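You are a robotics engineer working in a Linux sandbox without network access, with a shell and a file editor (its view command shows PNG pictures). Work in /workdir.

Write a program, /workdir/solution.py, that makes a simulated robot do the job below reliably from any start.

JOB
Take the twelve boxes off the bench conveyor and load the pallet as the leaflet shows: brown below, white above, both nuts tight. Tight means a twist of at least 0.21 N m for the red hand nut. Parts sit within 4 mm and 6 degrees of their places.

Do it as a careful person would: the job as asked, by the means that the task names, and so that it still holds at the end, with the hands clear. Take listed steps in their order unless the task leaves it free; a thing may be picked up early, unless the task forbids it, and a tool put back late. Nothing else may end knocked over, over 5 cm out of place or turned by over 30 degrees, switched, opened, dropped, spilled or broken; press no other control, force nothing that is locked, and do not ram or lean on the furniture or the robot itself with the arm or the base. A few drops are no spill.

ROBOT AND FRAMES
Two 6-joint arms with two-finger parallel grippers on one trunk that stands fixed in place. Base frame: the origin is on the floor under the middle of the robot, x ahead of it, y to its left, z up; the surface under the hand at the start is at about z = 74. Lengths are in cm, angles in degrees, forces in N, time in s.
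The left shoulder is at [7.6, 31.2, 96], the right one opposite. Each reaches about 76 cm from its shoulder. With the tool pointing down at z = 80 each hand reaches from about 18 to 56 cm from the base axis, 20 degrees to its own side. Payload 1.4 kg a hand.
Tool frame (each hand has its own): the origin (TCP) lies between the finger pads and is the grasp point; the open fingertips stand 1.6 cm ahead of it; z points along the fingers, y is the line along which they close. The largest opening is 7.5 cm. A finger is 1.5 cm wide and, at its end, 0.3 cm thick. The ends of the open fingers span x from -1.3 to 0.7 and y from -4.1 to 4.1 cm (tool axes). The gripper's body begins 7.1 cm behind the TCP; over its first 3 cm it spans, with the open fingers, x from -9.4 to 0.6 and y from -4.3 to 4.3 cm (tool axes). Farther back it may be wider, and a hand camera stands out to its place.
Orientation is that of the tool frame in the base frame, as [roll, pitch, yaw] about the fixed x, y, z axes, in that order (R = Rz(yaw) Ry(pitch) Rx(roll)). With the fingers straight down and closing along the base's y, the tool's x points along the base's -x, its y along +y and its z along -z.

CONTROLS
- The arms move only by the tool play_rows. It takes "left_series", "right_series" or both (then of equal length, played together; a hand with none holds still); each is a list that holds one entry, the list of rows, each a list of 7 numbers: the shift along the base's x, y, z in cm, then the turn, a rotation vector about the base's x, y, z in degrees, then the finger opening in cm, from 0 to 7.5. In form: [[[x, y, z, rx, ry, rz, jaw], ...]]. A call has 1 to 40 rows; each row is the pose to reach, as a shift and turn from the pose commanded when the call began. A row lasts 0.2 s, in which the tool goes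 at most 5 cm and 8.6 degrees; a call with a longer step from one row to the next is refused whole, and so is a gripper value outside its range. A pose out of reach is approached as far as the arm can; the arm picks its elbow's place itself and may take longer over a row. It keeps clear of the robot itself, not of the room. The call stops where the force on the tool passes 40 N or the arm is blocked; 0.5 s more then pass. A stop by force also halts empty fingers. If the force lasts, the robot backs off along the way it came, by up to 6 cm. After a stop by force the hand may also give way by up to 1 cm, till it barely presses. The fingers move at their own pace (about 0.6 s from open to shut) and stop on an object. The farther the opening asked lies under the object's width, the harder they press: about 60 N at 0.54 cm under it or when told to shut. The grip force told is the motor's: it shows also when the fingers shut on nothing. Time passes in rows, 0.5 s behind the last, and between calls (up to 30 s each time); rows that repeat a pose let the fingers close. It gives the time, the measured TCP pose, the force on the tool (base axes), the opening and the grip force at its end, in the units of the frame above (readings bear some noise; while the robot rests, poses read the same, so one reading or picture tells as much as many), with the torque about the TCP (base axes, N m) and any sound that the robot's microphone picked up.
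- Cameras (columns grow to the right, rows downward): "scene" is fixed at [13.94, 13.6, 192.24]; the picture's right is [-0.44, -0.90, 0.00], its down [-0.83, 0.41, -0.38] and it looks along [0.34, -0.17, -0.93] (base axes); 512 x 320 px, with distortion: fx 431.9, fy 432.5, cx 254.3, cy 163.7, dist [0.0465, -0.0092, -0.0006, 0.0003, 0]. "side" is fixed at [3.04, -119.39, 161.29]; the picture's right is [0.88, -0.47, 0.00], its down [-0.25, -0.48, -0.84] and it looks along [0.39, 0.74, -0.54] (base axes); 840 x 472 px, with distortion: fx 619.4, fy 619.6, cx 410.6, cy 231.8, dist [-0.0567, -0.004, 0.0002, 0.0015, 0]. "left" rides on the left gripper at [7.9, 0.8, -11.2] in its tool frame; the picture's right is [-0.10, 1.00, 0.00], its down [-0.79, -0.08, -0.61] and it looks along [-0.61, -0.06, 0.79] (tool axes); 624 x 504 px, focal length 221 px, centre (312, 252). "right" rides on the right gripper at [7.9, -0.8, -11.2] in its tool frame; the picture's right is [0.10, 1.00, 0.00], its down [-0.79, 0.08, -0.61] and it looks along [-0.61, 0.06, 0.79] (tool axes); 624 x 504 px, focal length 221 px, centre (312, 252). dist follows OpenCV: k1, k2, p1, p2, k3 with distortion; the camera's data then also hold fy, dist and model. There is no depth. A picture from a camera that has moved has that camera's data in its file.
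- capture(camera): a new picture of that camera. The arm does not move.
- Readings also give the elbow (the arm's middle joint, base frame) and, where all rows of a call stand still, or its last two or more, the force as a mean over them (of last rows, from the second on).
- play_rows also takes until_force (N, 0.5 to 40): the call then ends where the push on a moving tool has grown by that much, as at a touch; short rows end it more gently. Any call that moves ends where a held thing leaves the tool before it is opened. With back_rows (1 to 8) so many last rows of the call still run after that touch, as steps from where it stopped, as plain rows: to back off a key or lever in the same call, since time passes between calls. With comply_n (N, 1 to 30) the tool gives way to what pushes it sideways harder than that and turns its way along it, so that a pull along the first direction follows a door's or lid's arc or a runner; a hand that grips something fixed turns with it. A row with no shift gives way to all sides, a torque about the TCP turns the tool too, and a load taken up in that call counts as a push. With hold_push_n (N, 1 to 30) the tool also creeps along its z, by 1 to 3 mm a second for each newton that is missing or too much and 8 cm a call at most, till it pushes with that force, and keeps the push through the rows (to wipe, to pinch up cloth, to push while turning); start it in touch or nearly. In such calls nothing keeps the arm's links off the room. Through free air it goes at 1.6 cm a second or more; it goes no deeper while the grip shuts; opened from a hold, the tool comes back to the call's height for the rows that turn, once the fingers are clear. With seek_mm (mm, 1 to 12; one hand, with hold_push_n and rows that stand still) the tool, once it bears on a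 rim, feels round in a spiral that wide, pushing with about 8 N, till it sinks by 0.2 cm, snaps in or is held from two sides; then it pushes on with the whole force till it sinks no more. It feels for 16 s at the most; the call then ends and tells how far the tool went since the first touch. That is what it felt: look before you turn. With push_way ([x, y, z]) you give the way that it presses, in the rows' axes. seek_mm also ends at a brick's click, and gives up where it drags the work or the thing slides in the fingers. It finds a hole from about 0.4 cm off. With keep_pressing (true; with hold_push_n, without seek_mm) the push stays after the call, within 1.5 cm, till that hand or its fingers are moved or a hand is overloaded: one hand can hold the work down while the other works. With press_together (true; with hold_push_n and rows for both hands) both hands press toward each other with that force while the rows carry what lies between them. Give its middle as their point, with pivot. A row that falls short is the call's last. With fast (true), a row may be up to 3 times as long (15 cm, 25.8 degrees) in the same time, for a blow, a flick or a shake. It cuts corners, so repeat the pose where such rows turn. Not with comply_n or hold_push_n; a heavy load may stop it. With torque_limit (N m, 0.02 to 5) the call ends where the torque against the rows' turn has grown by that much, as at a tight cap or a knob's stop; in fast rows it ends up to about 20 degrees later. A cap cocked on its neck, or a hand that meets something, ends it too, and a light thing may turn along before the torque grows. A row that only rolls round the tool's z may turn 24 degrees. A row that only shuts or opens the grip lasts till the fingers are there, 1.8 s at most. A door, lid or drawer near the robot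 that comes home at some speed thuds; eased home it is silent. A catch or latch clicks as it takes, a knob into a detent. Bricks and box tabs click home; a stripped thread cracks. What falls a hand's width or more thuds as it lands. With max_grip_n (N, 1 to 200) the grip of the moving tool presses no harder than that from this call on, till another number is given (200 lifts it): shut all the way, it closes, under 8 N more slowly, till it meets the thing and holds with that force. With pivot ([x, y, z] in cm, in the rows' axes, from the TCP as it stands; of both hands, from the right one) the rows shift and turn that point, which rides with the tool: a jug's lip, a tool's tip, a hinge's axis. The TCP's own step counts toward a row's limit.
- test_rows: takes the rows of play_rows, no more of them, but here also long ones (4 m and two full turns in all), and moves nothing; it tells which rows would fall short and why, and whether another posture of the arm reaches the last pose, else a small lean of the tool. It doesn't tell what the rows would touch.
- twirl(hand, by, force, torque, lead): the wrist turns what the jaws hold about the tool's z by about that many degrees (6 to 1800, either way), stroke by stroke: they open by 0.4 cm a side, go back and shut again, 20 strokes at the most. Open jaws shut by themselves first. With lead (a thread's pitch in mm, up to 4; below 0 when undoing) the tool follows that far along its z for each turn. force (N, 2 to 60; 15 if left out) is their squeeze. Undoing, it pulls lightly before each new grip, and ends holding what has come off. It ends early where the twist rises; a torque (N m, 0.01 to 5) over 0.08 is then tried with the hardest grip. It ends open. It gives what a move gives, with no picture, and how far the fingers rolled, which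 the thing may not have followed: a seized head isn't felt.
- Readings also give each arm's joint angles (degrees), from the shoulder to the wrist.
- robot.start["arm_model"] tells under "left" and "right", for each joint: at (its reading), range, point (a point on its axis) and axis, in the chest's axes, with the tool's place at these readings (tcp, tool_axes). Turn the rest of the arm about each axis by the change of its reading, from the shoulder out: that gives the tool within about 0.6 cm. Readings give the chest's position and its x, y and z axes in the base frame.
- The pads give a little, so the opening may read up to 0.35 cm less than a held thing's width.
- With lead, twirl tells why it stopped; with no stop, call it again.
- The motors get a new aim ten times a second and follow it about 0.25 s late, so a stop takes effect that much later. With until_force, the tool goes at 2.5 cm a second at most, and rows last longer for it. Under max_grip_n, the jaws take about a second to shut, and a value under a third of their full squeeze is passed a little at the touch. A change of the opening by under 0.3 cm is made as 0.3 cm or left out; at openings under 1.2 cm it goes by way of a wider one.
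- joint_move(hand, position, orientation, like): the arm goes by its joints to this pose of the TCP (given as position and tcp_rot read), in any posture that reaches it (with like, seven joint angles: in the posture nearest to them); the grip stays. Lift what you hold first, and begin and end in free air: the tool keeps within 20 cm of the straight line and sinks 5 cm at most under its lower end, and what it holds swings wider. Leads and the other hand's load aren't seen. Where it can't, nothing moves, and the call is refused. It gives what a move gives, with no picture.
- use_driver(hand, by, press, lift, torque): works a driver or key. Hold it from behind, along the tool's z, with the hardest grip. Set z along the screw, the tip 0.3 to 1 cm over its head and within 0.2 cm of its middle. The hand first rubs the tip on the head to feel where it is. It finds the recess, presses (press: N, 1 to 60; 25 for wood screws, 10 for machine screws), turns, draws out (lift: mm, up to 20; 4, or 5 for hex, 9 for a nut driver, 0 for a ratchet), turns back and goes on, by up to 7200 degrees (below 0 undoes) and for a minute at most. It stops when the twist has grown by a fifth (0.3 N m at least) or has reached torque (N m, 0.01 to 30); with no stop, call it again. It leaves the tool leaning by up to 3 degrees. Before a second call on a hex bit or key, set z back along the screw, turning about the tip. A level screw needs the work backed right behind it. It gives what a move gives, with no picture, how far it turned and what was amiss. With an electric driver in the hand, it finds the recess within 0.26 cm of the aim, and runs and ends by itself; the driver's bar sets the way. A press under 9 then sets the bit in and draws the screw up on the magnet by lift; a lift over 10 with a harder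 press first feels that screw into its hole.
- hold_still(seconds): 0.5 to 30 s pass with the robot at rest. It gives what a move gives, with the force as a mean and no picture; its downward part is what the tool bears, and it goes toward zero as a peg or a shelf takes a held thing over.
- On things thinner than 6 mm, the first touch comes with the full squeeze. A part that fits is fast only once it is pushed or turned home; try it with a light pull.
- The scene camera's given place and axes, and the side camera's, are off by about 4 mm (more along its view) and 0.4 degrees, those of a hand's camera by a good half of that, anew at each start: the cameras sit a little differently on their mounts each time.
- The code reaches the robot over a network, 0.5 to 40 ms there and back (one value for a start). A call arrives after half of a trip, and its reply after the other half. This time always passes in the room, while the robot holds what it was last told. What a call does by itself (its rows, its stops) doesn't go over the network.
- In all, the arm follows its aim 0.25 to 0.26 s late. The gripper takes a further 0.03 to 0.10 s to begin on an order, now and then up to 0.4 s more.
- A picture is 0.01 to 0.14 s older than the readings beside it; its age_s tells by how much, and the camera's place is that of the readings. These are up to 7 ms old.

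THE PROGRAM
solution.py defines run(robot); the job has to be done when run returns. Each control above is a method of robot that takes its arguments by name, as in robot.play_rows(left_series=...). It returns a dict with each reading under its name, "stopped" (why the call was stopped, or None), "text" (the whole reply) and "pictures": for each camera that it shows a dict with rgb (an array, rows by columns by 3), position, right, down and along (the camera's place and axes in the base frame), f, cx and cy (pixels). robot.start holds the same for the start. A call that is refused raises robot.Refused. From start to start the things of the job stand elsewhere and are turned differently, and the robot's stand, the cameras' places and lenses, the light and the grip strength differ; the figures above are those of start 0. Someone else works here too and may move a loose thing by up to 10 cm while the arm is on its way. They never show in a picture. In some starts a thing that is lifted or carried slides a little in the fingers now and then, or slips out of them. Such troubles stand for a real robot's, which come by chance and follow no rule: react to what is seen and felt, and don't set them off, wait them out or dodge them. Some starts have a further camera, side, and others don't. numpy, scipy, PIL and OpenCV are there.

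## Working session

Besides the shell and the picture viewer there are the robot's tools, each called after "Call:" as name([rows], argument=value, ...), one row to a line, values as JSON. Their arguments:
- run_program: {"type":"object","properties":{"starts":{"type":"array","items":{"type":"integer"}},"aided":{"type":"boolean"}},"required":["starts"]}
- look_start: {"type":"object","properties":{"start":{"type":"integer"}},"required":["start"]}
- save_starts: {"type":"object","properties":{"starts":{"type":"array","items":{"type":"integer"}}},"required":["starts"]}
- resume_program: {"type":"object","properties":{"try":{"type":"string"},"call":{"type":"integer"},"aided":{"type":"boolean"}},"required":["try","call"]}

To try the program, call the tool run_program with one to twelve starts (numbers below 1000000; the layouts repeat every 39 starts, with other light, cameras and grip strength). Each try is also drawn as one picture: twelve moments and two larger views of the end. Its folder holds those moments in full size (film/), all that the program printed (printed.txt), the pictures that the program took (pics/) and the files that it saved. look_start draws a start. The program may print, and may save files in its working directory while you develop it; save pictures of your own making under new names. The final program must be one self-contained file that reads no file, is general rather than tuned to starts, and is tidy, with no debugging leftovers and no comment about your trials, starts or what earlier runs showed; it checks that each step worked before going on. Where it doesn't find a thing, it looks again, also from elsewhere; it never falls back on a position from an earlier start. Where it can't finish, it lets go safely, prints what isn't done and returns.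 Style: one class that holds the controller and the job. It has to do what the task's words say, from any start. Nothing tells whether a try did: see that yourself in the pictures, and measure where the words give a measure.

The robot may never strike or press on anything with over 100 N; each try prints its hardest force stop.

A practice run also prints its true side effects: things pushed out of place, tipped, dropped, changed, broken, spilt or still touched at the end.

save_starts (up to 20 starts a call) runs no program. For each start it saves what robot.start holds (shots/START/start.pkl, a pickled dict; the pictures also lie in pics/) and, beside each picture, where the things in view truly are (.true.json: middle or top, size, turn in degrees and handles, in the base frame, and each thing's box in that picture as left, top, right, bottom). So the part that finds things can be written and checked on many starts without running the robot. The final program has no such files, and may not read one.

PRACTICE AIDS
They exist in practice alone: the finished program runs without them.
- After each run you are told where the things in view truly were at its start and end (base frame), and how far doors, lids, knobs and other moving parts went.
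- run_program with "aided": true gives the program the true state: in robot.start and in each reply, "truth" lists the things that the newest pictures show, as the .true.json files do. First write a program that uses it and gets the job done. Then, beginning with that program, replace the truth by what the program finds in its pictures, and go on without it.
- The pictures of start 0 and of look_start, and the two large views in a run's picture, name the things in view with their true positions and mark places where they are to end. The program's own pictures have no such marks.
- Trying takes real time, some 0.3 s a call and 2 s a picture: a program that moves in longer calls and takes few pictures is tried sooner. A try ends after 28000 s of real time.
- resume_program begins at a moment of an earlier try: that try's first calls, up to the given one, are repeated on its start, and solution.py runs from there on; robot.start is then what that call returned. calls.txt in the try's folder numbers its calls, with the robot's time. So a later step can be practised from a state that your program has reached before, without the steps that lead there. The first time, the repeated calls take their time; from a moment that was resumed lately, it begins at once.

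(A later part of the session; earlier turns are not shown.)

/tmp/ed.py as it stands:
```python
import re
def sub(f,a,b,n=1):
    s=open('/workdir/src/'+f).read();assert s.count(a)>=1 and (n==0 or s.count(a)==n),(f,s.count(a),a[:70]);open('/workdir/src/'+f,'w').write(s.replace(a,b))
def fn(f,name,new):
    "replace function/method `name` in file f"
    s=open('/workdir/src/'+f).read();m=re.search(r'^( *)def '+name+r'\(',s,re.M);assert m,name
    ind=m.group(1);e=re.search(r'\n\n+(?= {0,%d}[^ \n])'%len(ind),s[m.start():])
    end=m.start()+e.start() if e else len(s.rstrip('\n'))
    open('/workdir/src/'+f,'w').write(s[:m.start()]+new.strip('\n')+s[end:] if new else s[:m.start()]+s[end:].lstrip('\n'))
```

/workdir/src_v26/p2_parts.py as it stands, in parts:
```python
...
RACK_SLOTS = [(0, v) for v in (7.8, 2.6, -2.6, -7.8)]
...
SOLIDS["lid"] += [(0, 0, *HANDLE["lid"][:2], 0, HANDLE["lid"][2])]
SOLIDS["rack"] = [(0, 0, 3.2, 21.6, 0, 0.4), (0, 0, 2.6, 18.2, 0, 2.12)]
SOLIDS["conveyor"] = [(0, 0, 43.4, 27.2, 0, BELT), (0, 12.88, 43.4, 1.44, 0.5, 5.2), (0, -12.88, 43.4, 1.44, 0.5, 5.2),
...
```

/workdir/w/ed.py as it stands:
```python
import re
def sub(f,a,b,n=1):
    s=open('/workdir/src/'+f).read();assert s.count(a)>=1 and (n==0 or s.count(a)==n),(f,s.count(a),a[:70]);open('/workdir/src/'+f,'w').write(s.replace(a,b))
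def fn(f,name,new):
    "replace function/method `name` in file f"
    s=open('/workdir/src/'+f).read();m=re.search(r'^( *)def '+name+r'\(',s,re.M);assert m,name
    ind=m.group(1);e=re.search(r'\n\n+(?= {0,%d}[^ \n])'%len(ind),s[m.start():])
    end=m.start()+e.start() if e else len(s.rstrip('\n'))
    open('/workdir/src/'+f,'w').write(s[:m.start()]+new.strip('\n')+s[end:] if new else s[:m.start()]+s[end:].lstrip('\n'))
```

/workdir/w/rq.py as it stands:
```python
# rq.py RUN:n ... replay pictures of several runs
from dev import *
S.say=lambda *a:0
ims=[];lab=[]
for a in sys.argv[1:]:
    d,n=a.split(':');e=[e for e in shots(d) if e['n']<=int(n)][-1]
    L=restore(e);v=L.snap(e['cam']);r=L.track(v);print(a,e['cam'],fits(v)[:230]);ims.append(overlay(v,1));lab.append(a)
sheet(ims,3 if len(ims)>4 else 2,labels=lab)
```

Call:
run_program(starts=[40,43,44,45,47,48,49,59], aided=true)

```text
start 40: the program ran to its end; ended at 572 s after 240 calls; force stops 0; side effects: none; picture: runs/029_start40/film.png
truly, at the start (base frame, cm): transit pallet middle [48.5, -24.5, 81.8], turned -90.0 degrees; brown coupon box middle [27.3, 12.9, 81.7], turned -90.0 degrees; white coupon box middle [33.5, 13.5, 81.7], turned -87.0 degrees; white coupon box middle [40.1, 13.1, 81.7], turned -89.0 degrees; brown coupon box middle [46.5, 13.2, 81.7], turned -91.0 degrees; white coupon box middle [52.9, 13.1, 81.7], turned -89.0 degrees; brown coupon box middle [59.0, 12.9, 81.7], turned -93.0 degrees; white coupon box middle [28.2, 1.0, 81.7], turned -88.0 degrees; brown coupon box middle [33.7, 1.2, 81.7], turned -89.0 degrees; brown coupon box middle [40.1, 1.2, 81.7], turned -91.0 degrees; white coupon box middle [46.5, 0.9, 81.7], turned -89.0 degrees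; brown coupon box middle [51.9, 0.5, 81.7], turned -92.0 degrees; white coupon box middle [59.3, 1.2, 81.7], turned -91.0 degrees; layer plate middle [31.8, -58.6, 75.8], turned -88.0 degrees; corner post middle [29.0, -12.7, 80.2], turned -90.0 degrees; corner post middle [29.0, -17.9, 80.2], turned -90.0 degrees
truly, at the end (base frame, cm): transit pallet middle [48.5, -24.5, 81.8], turned -90.0 degrees; brown coupon box middle [27.3, 12.9, 81.7], turned -90.0 degrees; white coupon box middle [33.5, 13.5, 81.7], turned -87.0 degrees; white coupon box middle [40.1, 13.1, 81.7], turned -89.0 degrees; brown coupon box middle [46.5, 13.2, 81.7], turned -91.0 degrees; white coupon box middle [52.9, 13.1, 81.7], turned -89.0 degrees; brown coupon box middle [59.0, 12.9, 81.7], turned -93.0 degrees; white coupon box middle [28.2, 1.0, 81.7], turned -88.0 degrees; brown coupon box middle [33.7, 1.2, 81.7], turned -89.0 degrees; brown coupon box middle [40.1, 1.2, 81.7], turned -91.0 degrees; white coupon box middle [46.5, 0.9, 81.7], turned -89.0 degrees; brown coupon box middle [51.9, 0.5, 81.7], turned -92.0 degrees; white coupon box middle [59.3, 1.2, 81.7], turned -91.0 degrees; layer plate middle [31.8, -58.6, 75.8], turned -88.0 degrees; corner post middle [55.2, -11.7, 81.9], turned 180.0 degrees; corner post middle [55.1, -37.5, 81.9], turned 180.0 degrees
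130s Trouble: the right arm was stopped: dropped for practice
237s Trouble: the right camera does not see what it should
289s Trouble: the right arm was stopped: dropped for practice
374s Trouble: post 3 is not where it was
462s Trouble: the right arm was stopped: dropped for practice
wall 1091 cpu 220 MB 216

start 43: the program ran to its end; ended at 2290 s after 402 calls; force stops 0; side effects: none; picture: runs/029_start43/film.png
truly, at the start (base frame, cm): transit pallet middle [45.4, -15.4, 81.8], turned -85.0 degrees; brown coupon box middle [23.1, 23.7, 81.7], turned -92.0 degrees; white coupon box middle [29.3, 22.9, 81.7], turned -93.0 degrees; white coupon box middle [35.1, 23.1, 81.7], turned -89.0 degrees; brown coupon box middle [41.9, 23.0, 81.7], turned -97.0 degrees; white coupon box middle [47.9, 23.1, 81.7], turned -89.0 degrees; brown coupon box middle [54.3, 22.8, 81.7], turned -91.0 degrees; white coupon box middle [22.6, 11.7, 81.7], turned -88.0 degrees; brown coupon box middle [28.7, 11.2, 81.7], turned -89.0 degrees; brown coupon box middle [35.0, 10.8, 81.7], turned -93.0 degrees; white coupon box middle [42.2, 10.8, 81.7], turned -97.0 degrees; brown coupon box middle [47.9, 11.2, 81.7], turned -90.0 degrees; white coupon box middle [53.4, 11.2, 81.7], turned -93.0 degrees; layer plate middle [28.0, -50.1, 75.8], turned -87.0 degrees; corner post middle [24.0, -2.7, 80.2], turned -90.0 degrees; corner post middle [24.0, -7.9, 80.2], turned -90.0 degrees
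truly, at the end (base frame, cm): transit pallet middle [45.4, -15.4, 81.8], turned -85.0 degrees; brown coupon box middle [23.1, 23.7, 81.7], turned -92.0 degrees; white coupon box middle [29.3, 22.9, 81.7], turned -93.0 degrees; white coupon box middle [35.1, 23.1, 81.7], turned -89.0 degrees; brown coupon box middle [41.9, 23.0, 81.7], turned -97.0 degrees; white coupon box middle [47.9, 23.1, 81.7], turned -89.0 degrees; brown coupon box middle [54.3, 22.8, 81.7], turned -91.0 degrees; white coupon box middle [22.6, 11.7, 81.7], turned -88.0 degrees; brown coupon box middle [28.7, 11.2, 81.7], turned -89.0 degrees; brown coupon box middle [35.0, 10.8, 81.7], turned -93.0 degrees; white coupon box middle [42.2, 10.8, 81.7], turned -97.0 degrees; brown coupon box middle [47.9, 11.2, 81.7], turned -90.0 degrees; white coupon box middle [53.4, 11.2, 81.7], turned -93.0 degrees; layer plate middle [28.0, -50.1, 75.8], turned -87.0 degrees; corner post middle [24.0, -2.7, 80.2], turned -90.0 degrees; corner post middle [50.9, -1.9, 81.9], turned -175.0 degrees
109s Trouble: the right arm was stopped: dropped for practice
399s Trouble: post 3 is not to be found
590s Trouble: no arm can bring post 3 to its place
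736s Trouble: post 3 is not where it was
878s Trouble: post 3 is not where it was
1001s Trouble: post 3 is not where it was
1125s Trouble: post 3 is not where it was
1480s Trouble: post 3 is not to be found
1809s Trouble: post 3 is not where it was
1958s Trouble: post 3 is not where it was
2123s Trouble: post 3 is not where it was
2276s Trouble: post 3 is not where it was
2276s Not done: set the corner posts; lay the lid on; put the nuts on; clear the hands
wall 3668 cpu 1380 MB 199

start 44: the program ran to its end; ended at 555 s after 232 calls; force stops 0; side effects: none; picture: runs/029_start44/film.png
truly, at the start (base frame, cm): transit pallet middle [47.8, -13.4, 81.8], turned -81.0 degrees; brown coupon box middle [27.7, 23.6, 81.7], turned -86.0 degrees; white coupon box middle [33.7, 23.0, 81.7], turned -89.0 degrees; white coupon box middle [40.1, 23.1, 81.7], turned -89.0 degrees; brown coupon box middle [46.8, 23.1, 81.7], turned -83.0 degrees; white coupon box middle [52.9, 23.1, 81.7], turned -89.0 degrees; brown coupon box middle [59.9, 22.9, 81.7], turned -91.0 degrees; white coupon box middle [27.3, 11.0, 81.7], turned -89.0 degrees; brown coupon box middle [33.7, 11.2, 81.7], turned -89.0 degrees; brown coupon box middle [39.5, 10.2, 81.7], turned -94.0 degrees; white coupon box middle [46.9, 10.8, 81.7], turned -93.0 degrees; brown coupon box middle [52.9, 11.2, 81.7], turned -90.0 degrees; white coupon box middle [58.7, 11.1, 81.7], turned -87.0 degrees; layer plate middle [31.8, -46.7, 75.8], turned -84.0 degrees; corner post middle [29.0, -2.7, 80.2], turned -90.0 degrees; corner post middle [29.0, -7.9, 80.2], turned -90.0 degrees
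truly, at the end (base frame, cm): transit pallet middle [47.8, -13.4, 81.8], turned -81.0 degrees; brown coupon box middle [27.7, 23.6, 81.7], turned -86.0 degrees; white coupon box middle [33.7, 23.0, 81.7], turned -89.0 degrees; white coupon box middle [40.1, 23.1, 81.7], turned -89.0 degrees; brown coupon box middle [46.8, 23.1, 81.7], turned -83.0 degrees; white coupon box middle [52.9, 23.1, 81.7], turned -89.0 degrees; brown coupon box middle [59.9, 22.9, 81.7], turned -91.0 degrees; white coupon box middle [27.3, 11.0, 81.7], turned -89.0 degrees; brown coupon box middle [33.7, 11.2, 81.7], turned -89.0 degrees; brown coupon box middle [39.5, 10.2, 81.7], turned -94.0 degrees; white coupon box middle [46.9, 10.8, 81.7], turned -93.0 degrees; brown coupon box middle [52.9, 11.2, 81.7], turned -90.0 degrees; white coupon box middle [58.7, 11.1, 81.7], turned -87.0 degrees; layer plate middle [31.7, -46.7, 75.8], turned -84.0 degrees; corner post middle [52.3, 0.4, 81.9], turned -171.0 degrees; corner post middle [56.3, -25.1, 81.9], turned -172.0 degrees
72s Trouble: the right arm was stopped: dropped for practice
134s Trouble: post 2 cannot be placed as it is held
340s Trouble: the right arm was stopped: dropped for practice
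430s Trouble: the right arm was stopped: dropped for practice
wall 987 cpu 180 MB 175

start 45: the program ran to its end; ended at 606 s after 246 calls; force stops 0; side effects: none; picture: runs/029_start45/film.png
truly, at the start (base frame, cm): transit pallet middle [46.3, -6.1, 81.8], turned -90.0 degrees; brown coupon box middle [22.3, 32.9, 81.7], turned -90.0 degrees; white coupon box middle [27.8, 33.7, 81.7], turned -89.0 degrees; white coupon box middle [35.7, 33.0, 81.7], turned -95.0 degrees; brown coupon box middle [41.5, 33.2, 81.7], turned -91.0 degrees; white coupon box middle [48.1, 34.4, 81.9], turned 99.0 degrees; brown coupon box middle [54.3, 32.8, 81.7], turned -91.0 degrees; white coupon box middle [22.5, 20.8, 81.7], turned -96.0 degrees; brown coupon box middle [28.9, 21.7, 81.7], turned -88.0 degrees; brown coupon box middle [34.3, 21.3, 81.7], turned -90.0 degrees; white coupon box middle [40.6, 21.0, 81.7], turned -92.0 degrees; brown coupon box middle [48.1, 20.3, 81.7], turned -92.0 degrees; white coupon box middle [54.3, 21.2, 81.7], turned -91.0 degrees; layer plate middle [27.4, -40.2, 75.8], turned -91.0 degrees; corner post middle [24.0, 7.3, 80.2], turned -90.0 degrees; corner post middle [24.0, 2.1, 80.2], turned -90.0 degrees
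truly, at the end (base frame, cm): transit pallet middle [46.3, -6.1, 81.8], turned -91.0 degrees; brown coupon box middle [22.3, 32.9, 81.7], turned -90.0 degrees; white coupon box middle [27.8, 33.7, 81.7], turned -89.0 degrees; white coupon box middle [35.7, 33.0, 81.7], turned -95.0 degrees; brown coupon box middle [41.5, 33.2, 81.7], turned -91.0 degrees; white coupon box middle [48.1, 34.4, 81.9], turned 99.0 degrees; brown coupon box middle [54.3, 32.8, 81.7], turned -91.0 degrees; white coupon box middle [22.5, 20.8, 81.7], turned -96.0 degrees; brown coupon box middle [28.9, 21.7, 81.7], turned -88.0 degrees; brown coupon box middle [34.3, 21.3, 81.7], turned -90.0 degrees; white coupon box middle [40.6, 21.0, 81.7], turned -92.0 degrees; brown coupon box middle [48.1, 20.3, 81.7], turned -92.0 degrees; white coupon box middle [54.3, 21.2, 81.7], turned -91.0 degrees; layer plate middle [27.4, -40.2, 75.8], turned -91.0 degrees; corner post middle [53.1, 6.8, 81.9], turned -1.0 degrees; corner post middle [39.8, 6.9, 81.9], turned 0.0 degrees
69s Trouble: the left arm was stopped: dropped for practice
128s Trouble: the left arm has no clear way
191s Trouble: the left arm was stopped: dropped for practice
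283s Trouble: post 2 is not where it was
343s Trouble: the left arm was stopped: out of reach
463s Trouble: the right arm was stopped: dropped for practice
wall 1085 cpu 219 MB 216

start 47: the program ran to its end; ended at 597 s after 276 calls; force stops 0; side effects: none; picture: runs/029_start47/film.png
truly, at the start (base frame, cm): transit pallet middle [49.8, -12.2, 81.8], turned -74.0 degrees; brown coupon box middle [26.9, 28.9, 81.7], turned -90.0 degrees; white coupon box middle [33.7, 28.0, 81.7], turned -89.0 degrees; white coupon box middle [40.1, 28.1, 81.7], turned -89.0 degrees; brown coupon box middle [46.5, 28.2, 81.7], turned -84.0 degrees; white coupon box middle [52.9, 28.1, 81.7], turned -89.0 degrees; brown coupon box middle [59.3, 27.8, 81.7], turned -91.0 degrees; white coupon box middle [27.3, 16.0, 81.7], turned -89.0 degrees; brown coupon box middle [34.2, 15.3, 81.7], turned -86.0 degrees; brown coupon box middle [40.5, 15.7, 81.7], turned -91.0 degrees; white coupon box middle [46.7, 15.3, 81.7], turned -86.0 degrees; brown coupon box middle [54.0, 16.3, 81.7], turned -90.0 degrees; white coupon box middle [60.6, 15.8, 81.7], turned -90.0 degrees; layer plate middle [32.4, -42.7, 75.8], turned -91.0 degrees; corner post middle [29.0, 2.3, 80.2], turned -90.0 degrees; corner post middle [29.0, -2.9, 80.2], turned -90.0 degrees
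truly, at the end (base frame, cm): transit pallet middle [46.6, -12.5, 81.8], turned -76.0 degrees; brown coupon box middle [26.9, 28.9, 81.7], turned -90.0 degrees; white coupon box middle [33.7, 28.0, 81.7], turned -89.0 degrees; white coupon box middle [40.1, 28.1, 81.7], turned -89.0 degrees; brown coupon box middle [46.5, 28.2, 81.7], turned -84.0 degrees; white coupon box middle [52.9, 28.1, 81.7], turned -89.0 degrees; brown coupon box middle [59.3, 27.8, 81.7], turned -91.0 degrees; white coupon box middle [27.3, 16.0, 81.7], turned -89.0 degrees; brown coupon box middle [34.2, 15.3, 81.7], turned -86.0 degrees; brown coupon box middle [40.5, 15.7, 81.7], turned -91.0 degrees; white coupon box middle [46.7, 15.3, 81.7], turned -86.0 degrees; brown coupon box middle [54.0, 16.3, 81.7], turned -90.0 degrees; white coupon box middle [60.6, 15.8, 81.7], turned -90.0 degrees; layer plate middle [32.4, -42.7, 75.8], turned -91.0 degrees; corner post middle [49.9, 1.6, 81.9], turned -76.0 degrees; corner post middle [37.0, -1.5, 81.9], turned -76.0 degrees
197s Trouble: the right arm was stopped: dropped for practice
258s Trouble: post 4 cannot be placed as it is held
312s Trouble: post 4 cannot be placed as it is held
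355s Trouble: post 4 is not where it was
488s Trouble: the right arm was stopped: dropped for practice
wall 1058 cpu 178 MB 218

start 48: the program ran to its end; ended at 590 s after 255 calls; force stops 0; side effects: none; picture: runs/029_start48/film.png
truly, at the start (base frame, cm): transit pallet middle [45.0, -18.4, 81.8], turned -78.0 degrees; brown coupon box middle [27.3, 17.9, 81.7], turned -90.0 degrees; white coupon box middle [33.7, 18.0, 81.7], turned -89.0 degrees; white coupon box middle [39.9, 18.3, 81.7], turned -94.0 degrees; brown coupon box middle [46.8, 18.5, 81.7], turned -101.0 degrees; white coupon box middle [52.9, 18.1, 81.7], turned -89.0 degrees; brown coupon box middle [58.5, 18.2, 81.7], turned -89.0 degrees; white coupon box middle [27.3, 6.0, 81.7], turned -89.0 degrees; brown coupon box middle [33.6, 6.2, 81.7], turned -81.0 degrees; brown coupon box middle [40.1, 6.2, 81.7], turned -91.0 degrees; white coupon box middle [45.8, 5.4, 81.7], turned -89.0 degrees; brown coupon box middle [52.2, 6.1, 81.7], turned -80.0 degrees; white coupon box middle [59.7, 6.3, 81.7], turned -94.0 degrees; layer plate middle [32.4, -54.3, 75.8], turned -93.0 degrees; corner post middle [29.0, -7.7, 80.2], turned -90.0 degrees; corner post middle [29.0, -12.9, 80.2], turned -90.0 degrees
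truly, at the end (base frame, cm): transit pallet middle [45.0, -18.4, 81.8], turned -78.0 degrees; brown coupon box middle [27.3, 17.9, 81.7], turned -90.0 degrees; white coupon box middle [33.7, 18.0, 81.7], turned -89.0 degrees; white coupon box middle [39.9, 18.3, 81.7], turned -94.0 degrees; brown coupon box middle [46.8, 18.5, 81.7], turned -101.0 degrees; white coupon box middle [52.9, 18.1, 81.7], turned -89.0 degrees; brown coupon box middle [58.5, 18.2, 81.7], turned -89.0 degrees; white coupon box middle [27.3, 6.0, 81.7], turned -89.0 degrees; brown coupon box middle [33.6, 6.2, 81.7], turned -81.0 degrees; brown coupon box middle [40.1, 6.2, 81.7], turned -91.0 degrees; white coupon box middle [45.8, 5.4, 81.7], turned -89.0 degrees; brown coupon box middle [52.2, 6.1, 81.7], turned -80.0 degrees; white coupon box middle [59.7, 6.3, 81.7], turned -94.0 degrees; layer plate middle [32.3, -54.3, 75.8], turned -93.0 degrees; corner post middle [35.9, -7.0, 81.9], turned -168.0 degrees; corner post middle [54.0, -29.7, 81.9], turned -168.0 degrees
74s Trouble: the right arm was stopped: dropped for practice
163s Trouble: post 1 is not where it was
262s Trouble: the right arm was stopped: dropped for practice
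326s Trouble: the right arm has no clear way
393s Trouble: the right arm was stopped: dropped for practice
474s Trouble: the right arm was stopped: out of reach
502s Trouble: the right arm was stopped: dropped for practice
wall 1028 cpu 199 MB 216

start 49: the program ran to its end; ended at 422 s after 203 calls; force stops 0; side effects: none; picture: runs/029_start49/film.png
truly, at the start (base frame, cm): transit pallet middle [53.6, -15.4, 81.8], turned -85.0 degrees; brown coupon box middle [33.0, 22.4, 81.7], turned -95.0 degrees; white coupon box middle [38.7, 23.0, 81.7], turned -89.0 degrees; white coupon box middle [45.4, 23.0, 81.7], turned -88.0 degrees; brown coupon box middle [52.1, 22.8, 81.7], turned -95.0 degrees; white coupon box middle [57.9, 23.1, 81.7], turned -89.0 degrees; brown coupon box middle [65.7, 23.0, 81.7], turned -90.0 degrees; white coupon box middle [31.7, 8.9, 81.9], turned 95.0 degrees; brown coupon box middle [38.7, 11.2, 81.7], turned -89.0 degrees; brown coupon box middle [44.2, 11.4, 81.7], turned -89.0 degrees; white coupon box middle [51.8, 9.7, 81.9], turned 83.0 degrees; brown coupon box middle [57.9, 11.2, 81.7], turned -90.0 degrees; white coupon box middle [65.6, 10.1, 81.7], turned -91.0 degrees; layer plate middle [36.8, -45.9, 75.8], turned -93.0 degrees; corner post middle [34.0, -2.7, 80.2], turned -90.0 degrees; corner post middle [34.0, -7.9, 80.2], turned -90.0 degrees
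truly, at the end (base frame, cm): transit pallet middle [48.6, -15.7, 81.8], turned -87.0 degrees; brown coupon box middle [33.0, 22.4, 81.7], turned -95.0 degrees; white coupon box middle [38.7, 23.0, 81.7], turned -89.0 degrees; white coupon box middle [45.4, 23.0, 81.7], turned -88.0 degrees; brown coupon box middle [52.1, 22.8, 81.7], turned -95.0 degrees; white coupon box middle [57.9, 23.1, 81.7], turned -89.0 degrees; brown coupon box middle [65.7, 23.0, 81.7], turned -90.0 degrees; white coupon box middle [31.7, 8.9, 81.9], turned 95.0 degrees; brown coupon box middle [38.7, 11.2, 81.7], turned -89.0 degrees; brown coupon box middle [44.2, 11.4, 81.7], turned -89.0 degrees; white coupon box middle [51.8, 9.7, 81.9], turned 83.0 degrees; brown coupon box middle [57.9, 11.2, 81.7], turned -90.0 degrees; white coupon box middle [65.6, 10.1, 81.7], turned -91.0 degrees; layer plate middle [36.8, -45.9, 75.8], turned -93.0 degrees; corner post middle [42.7, -29.0, 81.9], turned -178.0 degrees; corner post middle [54.6, -2.5, 81.9], turned -177.0 degrees
92s Trouble: nut 1 is not where it was
326s Trouble: nut 2 is not where it was
wall 783 cpu 135 MB 213

start 59: the program ran to its end; ended at 829 s after 340 calls; force stops 0; side effects: none; picture: runs/029_start59/film.png
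truly, at the start (base frame, cm): transit pallet middle [44.7, -8.3, 81.8], turned -93.0 degrees; brown coupon box middle [22.3, 27.9, 81.7], turned -90.0 degrees; white coupon box middle [28.7, 28.0, 81.7], turned -89.0 degrees; white coupon box middle [35.0, 28.1, 81.7], turned -78.0 degrees; brown coupon box middle [41.5, 28.2, 81.7], turned -91.0 degrees; white coupon box middle [47.9, 28.1, 81.7], turned -89.0 degrees; brown coupon box middle [55.3, 28.5, 81.7], turned -94.0 degrees; white coupon box middle [22.3, 16.0, 81.7], turned -89.0 degrees; brown coupon box middle [29.0, 15.5, 81.7], turned -95.0 degrees; brown coupon box middle [35.1, 16.2, 81.7], turned -91.0 degrees; white coupon box middle [41.9, 15.5, 81.7], turned -93.0 degrees; brown coupon box middle [47.9, 16.2, 81.7], turned -90.0 degrees; white coupon box middle [53.4, 16.5, 81.7], turned -91.0 degrees; layer plate middle [25.5, -41.3, 75.8], turned 92.0 degrees; corner post middle [24.0, 2.3, 80.2], turned -90.0 degrees; corner post middle [24.0, -2.9, 80.2], turned -90.0 degrees
truly, at the end (base frame, cm): transit pallet middle [44.7, -8.1, 81.8], turned -93.0 degrees; brown coupon box middle [22.3, 27.9, 81.7], turned -90.0 degrees; white coupon box middle [28.7, 28.0, 81.7], turned -89.0 degrees; white coupon box middle [35.0, 28.1, 81.7], turned -78.0 degrees; brown coupon box middle [41.5, 28.2, 81.7], turned -91.0 degrees; white coupon box middle [47.9, 28.1, 81.7], turned -89.0 degrees; brown coupon box middle [55.3, 28.5, 81.7], turned -94.0 degrees; white coupon box middle [22.3, 16.0, 81.7], turned -89.0 degrees; brown coupon box middle [29.0, 15.5, 81.7], turned -95.0 degrees; brown coupon box middle [35.1, 16.2, 81.7], turned -91.0 degrees; white coupon box middle [41.9, 15.5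, 81.7], turned -93.0 degrees; brown coupon box middle [47.9, 16.2, 81.7], turned -90.0 degrees; white coupon box middle [53.4, 16.5, 81.7], turned -91.0 degrees; layer plate middle [25.5, -41.3, 75.8], turned 92.0 degrees; corner post middle [51.9, 4.4, 81.9], turned -3.0 degrees; corner post middle [37.5, -20.7, 81.9], turned -3.0 degrees
68s Trouble: the left arm was stopped: dropped for practice
179s Trouble: the right arm was stopped: dropped for practice
334s Trouble: the right arm was stopped: dropped for practice
409s Trouble: the right arm was stopped: dropped for practice
483s Trouble: nut 2 is not where it was
720s Trouble: nut 2 does not go in
wall 1467 cpu 273 MB 189
```

```bash
cd /workdir/w; awk '{n=substr($2,2)+0} n>=45 && n<=190' ../runs/029_start43/log.txt | grep -v ROBOT | cut -c1-190 | head -70
```

```text
109 #45 PRINT Trouble: the right arm was stopped: dropped for practice
120 #52   STOCK {'post 3': -1}
125 #54     round post 3 5 [0.33 0.31 0.31]
125 #54     round post 3 7 [0.32 0.31 0.31]
125 #54     round post 3 10 [0.37 0.37 0.36]
125 #54   SEARCH post 3 1 [0.73 0.07] [ 19.13 -14.85  79.75] [-0.07  0.08  0.99] moved 12.82
148 #58     round post 3 4 [0.39 0.36 0.34]
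148 #58     round post 3 5 [0.37 0.31 0.31]
148 #58     round post 3 9 [0.32 0.32 0.31]
148 #58   SEARCH post 3 2 [0.74 0.06 0.  ] [ 19.12 -14.84  79.75] [-0.07  0.08  0.99] moved 12.82
177 #62     round post 3 5 [0.36 0.35 0.3 ]
177 #62     round post 3 5 [0.36 0.34 0.3 ]
177 #62     round post 3 9 [0.33 0.33 0.33]
177 #62   SEARCH post 3 3 [0.74 0.06 0.   0.09] [ 19.12 -14.85  79.75] [-0.07  0.08  0.99] moved 12.82
177 #62 RSS 172
212 #66     round post 3 5 [0.31 0.29 0.29]
212 #66     round post 3 6 [0.31 0.29 0.29]
212 #66     round post 3 7 [0.38 0.37 0.37]
212 #66   SEARCH post 3 4 [0.74 0.   0.09 0.  ] [ 19.12 -14.85  79.75] [-0.07  0.08  0.99] moved 12.82
234 #68     round post 3 5 [0.27 0.27 0.27]
234 #68     round post 3 9 [0.27 0.27 0.27]
234 #68     round post 3 13 [0.31 0.31 0.3 ]
234 #68   SEARCH post 3 5 [] [ 29.74 -14.94  87.22] [-0.04  0.06  1.  ] moved 0.0
264 #70     round post 3 5 [0.28 0.28 0.27]
264 #70     round post 3 6 [0.28 0.28 0.27]
264 #70     round post 3 9 [0.3  0.29 0.29]
264 #70   SEARCH post 3 6 [] [ 29.74 -14.94  87.22] [-0.04  0.06  1.  ] moved 0.0
287 #72     round post 3 5 [0.27 0.27 0.26]
287 #72     round post 3 8 [0.27 0.27 0.26]
287 #72     round post 3 10 [0.3  0.3  0.29]
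287 #72   SEARCH post 3 7 [0.48] [ 18.93 -11.13  76.83] [-0.07  0.93  0.35] moved 12.64
322 #76     round post 3 4 [0.25 0.24 0.23]
322 #76     round post 3 5 [0.24 0.23 0.23]
322 #76     round post 3 9 [0.24 0.23 0.23]
322 #76   SEARCH post 3 8 [0. 0.] [ 18.93 -11.13  76.83] [-0.07  0.93  0.35] moved 12.64
346 #78     round post 3 5 [0.26 0.26 0.25]
346 #78     round post 3 6 [0.26 0.25 0.25]
346 #78     round post 3 8 [0.29 0.29 0.29]
346 #78   SEARCH post 3 9 [] [ 29.74 -14.94  87.22] [-0.04  0.06  1.  ] moved 0.0
364 #80     round post 3 2 [0.23 0.21 0.21]
364 #80     round post 3 3 [0.22 0.22 0.22]
364 #80     round post 3 3 [0.2 0.2 0.2]
364 #80   SEARCH post 3 10 [] [ 29.74 -14.94  87.22] [-0.04  0.06  1.  ] moved 0.0
380 #82     round post 3 1 [0.21 0.2  0.2 ]
380 #82     round post 3 1 [0.21 0.21 0.2 ]
380 #82     round post 3 1 [0.21 0.21 0.21]
380 #82   SEARCH post 3 11 [] [ 29.74 -14.94  87.22] [-0.04  0.06  1.  ] moved 0.0
399 #86     round post 3 1 [0.21 0.21 0.2 ]
399 #86     round post 3 1 [0.2  0.19 0.19]
399 #86     round post 3 1 [0.22 0.22 0.22]
399 #86   SEARCH post 3 12 [] [ 29.74 -14.94  87.22] [-0.04  0.06  1.  ] moved 0.0
399 #86 PRINT Trouble: post 3 is not to be found
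416 #90   STOCK {'brown box 6': np.float64(0.35), 'post 3': -1}
421 #92     round brown box 6 3 [0.56 0.48 0.46]
421 #92     round brown box 6 7 [0.46 0.46 0.45]
421 #92     round brown box 6 8 [0.74 0.72 0.71]
421 #92   SEARCH brown box 6 1 [0.43 0.55] [24.28 22.96 81.26] [-0.33  0.06  0.94] moved 0.72
434 #94     round brown box 6 2 [0.67 0.55 0.47]
434 #94     round brown box 6 7 [0.37 0.36 0.36]
434 #94     round brown box 6 9 [0.65 0.65 0.61]
434 #94   SEARCH brown box 6 2 [0.32 0.65 0.73] [23.23 23.09 81.66] [-0.    0.01  1.  ] moved 2.03
452 #96     round brown box 6 2 [0.71 0.6  0.52]
452 #96     round brown box 6 2 [0.72 0.6  0.53]
452 #96     round brown box 6 3 [0.65 0.62 0.61]
452 #96   SEARCH brown box 6 3 [0.33 0.65 0.72 0.65] [23.25 23.13 81.66] [-0. -0.  1.] moved 2.04
473 #100     round post 3 5 [0.32 0.32 0.32]
473 #100     round post 3 6 [0.33 0.32 0.32]
473 #100     round post 3 7 [0.43 0.43 0.43]
473 #100   SEARCH post 3 1 [] [ 29.74 -14.94  87.22] [-0.04  0.06  1.  ] moved 0.0
493 #104     round post 3 5 [0.3  0.3  0.29]
```

View /workdir/runs/029_start43/film.png

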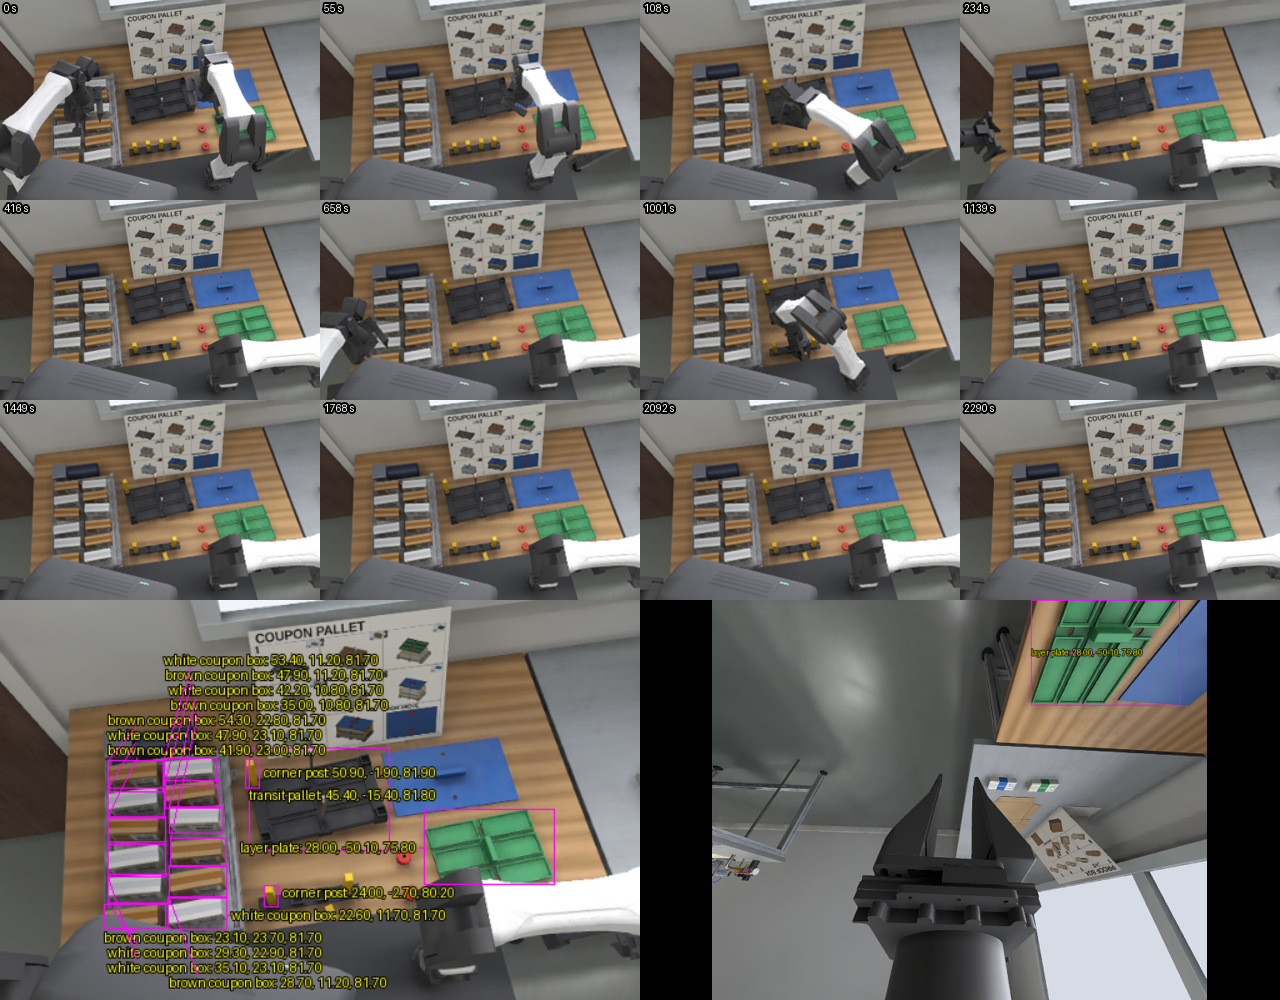

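```bash
cd /workdir/w; python - <<'E'
from ed import *
sub('p2_parts.py','''SOLIDS["rack"] = [(0, 0, 3.2, 21.6, 0, 0.4), (0, 0, 2.6, 18.2, 0, 2.12)]''','''SOLIDS["rack"] = [(0, 0, 3.2, 21.6, 0, 0.4)] + [(*slot, 2.6, 2.6, 0, 2.12) for slot in RACK_SLOTS]''')
E
grep -n -B7 -A3 "does not see" ../runs/029_start40/log.txt | cut -c1-200; grep -B6 -A1 "no clear way\|stopped: out of" ../runs/029_start4[58]/log.txt -h| cut -c1-260; ls t6*.py t5*.py; python rq.py 029_start43:54 029_start43:58 029_start43:62 029_start43:66
```

```text
61-205 #78   at grip [ 0.03 -0.01  0.07  0.05  0.08 -0.12]
62-206 #79   closed 1.52 35.1
63-208 #81   lifted 1.52 in hand [ 0.   -0.03 -0.08 -0.05 -2.75  0.13] trim [ 0.04 -0.16 -0.22  0.1  -0.02 -0.07]
64-208 #81   place 4.55 [0. 0. 0. 0. 0. 0.] 3.72
65-237 #83   REALIGN 0 0.02 0 True
66-237 #83   REALIGN 0.3 0.0 0 False
67-237 #83   REALIGN 0.6 0.02 0 False
68:237 #83 PRINT Trouble: the right camera does not see what it should
69-254 #93   STOCK {'post 3': np.float64(0.7)}
70-257 #95     round post 3 2 [0.72 0.66 0.62]
71-257 #95     round post 3 2 [0.71 0.68 0.61]
123 #47   settled [-0.18  0.11  2.08  0.08  0.26  0.31]
124 #48   down [ 0.14 -0.09  0.7  -0.11 -0.35  0.18]
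125 #49   home [ 0.17 -0.06 -0.07 -0.21 -0.76  0.17]
128 #53   look {'post 1': [63.0, 0.69]} bad []
128 #53   sits True [ 0.06 -0.01  0.05  0.31 -0.34 -1.49]
128 #53 MOVE right post 4 [24.83 -8.53] -> pallet [-12.94  -6.61] cost 1.31 grip [ 0.   -0.22 10.37] [ 0.    0.28 -0.96] pitch 0.0 open 3.8
128 #53 PRINT Trouble: the left arm has no clear way
138 #58   STOCK {}
--
322 #123     round post 2 3 [0.64 0.63 0.51]
322 #123     round post 2 3 [0.64 0.63 0.52]
322 #123     round post 2 5 [0.67 0.66 0.66]
322 #123   SEARCH post 2 3 [0.   0.69 0.61 0.6 ] [20.49 47.5  74.74] [-0.83  0.56 -0.  ] moved 5.83
322 #123 MOVE left post 2 [25.18 44.35] -> pallet [12.94  6.61] cost 5.65 grip [ 0.   -1.29  6.07] [ 0.    0.85 -0.53] pitch 0.0 open 3.8
343 #124 ROBOT ["left hand out of reach, approached as far as the arm can: row 29 (row 29: the arm would meet the robot's body; short by 1.0 cm and 0.0 degrees)"]
343 #124 PRINT Trouble: the left arm was stopped: out of reach
351 #130   STOCK {'post 2': np.float64(0.0)}
--
320 #123   settled [-0.1   0.    2.24 -0.11 -0.47 -0.36]
321 #124   down [ 0.04 -0.03  0.66 -0.13 -0.49 -0.01]
322 #125   home [-0.04  0.02 -0.04 -0.07 -2.33  0.22]
326 #129   look {'post 4': [82.0, 0.72]} bad []
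326 #129   sits True [ 0.26  0.09  0.06 -0.32  1.62 -0.35]
326 #129 MOVE right post 1 [ 23.79 -69.58] -> pallet [-12.94  -6.61] cost 0.99 grip [ 0.11  0.   10.39] [-0.14  0.   -0.99] pitch 0.0 open 3.8
326 #129 PRINT Trouble: the right arm has no clear way
338 #136   STOCK {}
--
465 #189   look {'lid': [246.0, 0.72]} bad []
465 #189   sits True [-0.15  0.03  0.12  0.19  0.07 -0.48]
469 #191   look {'lid': [373.0, 0.71]} bad []
469 #191 DONE lay the lid on
469 #191 MOVE right nut 2 [ 24.1  -15.69] -> pallet [0.   5.61] cost 5.26 grip [0.   0.22 2.07] [ 0.   -0.28 -0.96] pitch 0.0 open 5.28
474 #192 ROBOT ["right hand out of reach, approached as far as the arm can: row 20 (row 20: the arm would meet the robot's body; short by 0.5 cm and 0.0 degrees)"]
474 #192 PRINT Trouble: the right arm was stopped: out of reach
488 #200   STOCK {}
t50.py
t51.py
t52.py
t53.py
t54.py
t55.py
t56.py
t57.py
t58.py
t60.py
t61.py
t62.py
t63.py
t64.py
t65.py
t65b.py
t66.py
t67.py
t67a.py
t68.py
029_start43:54 right pallet:1087/.70/.93 rack:393/.64/.97 lid:132/.78/.97 white3:121/.67/.99 post1:73/.64/.83 nut1:73/.63/.92 post4:69/.62/.97 brown2:64/.66/.99 plate:45/.39/.38 brown6:23/.19/.65 conveyor:278/.55/.92
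029_start43:58 left pallet:1005/.64/.99 plate:340/.40/.93 rack:285/.68/.90 white3:146/.50/.98 lid:104/.69/.99 post1:68/.70/.91 post3:55/.04/.22 post4:45/.70/.84 nut1:35/.67/.86 nut2:30/.65/.83 brown2:24/.61/1.00 conveyor:32/.80/.97
029_start43:62 right pallet:1277/.64/.98 rack:173/.71/.80 brown5:83/.52/.96 white5:76/.64/.92 white2:67/.69/.93 post3:63/.11/.65 post2:60/.70/.98 brown1:55/.67/.96 brown3:44/.68/.95 post4:40/.73/.87 brown4:37/.59/.97 white6:36/.65/.89 white3:21/.53/.9
029_start43:66 left pallet:1459/.61/.98 rack:219/.68/.82 plate:208/.35/.91 white3:75/.63/.98 lid:68/.63/1.00 post1:61/.69/.94 post4:43/.72/.81 post3:42/.09/.09 nut1:27/.70/.83 brown2:19/.59/1.00 nut2:7/.54/.74 conveyor:82/.75/.77
```

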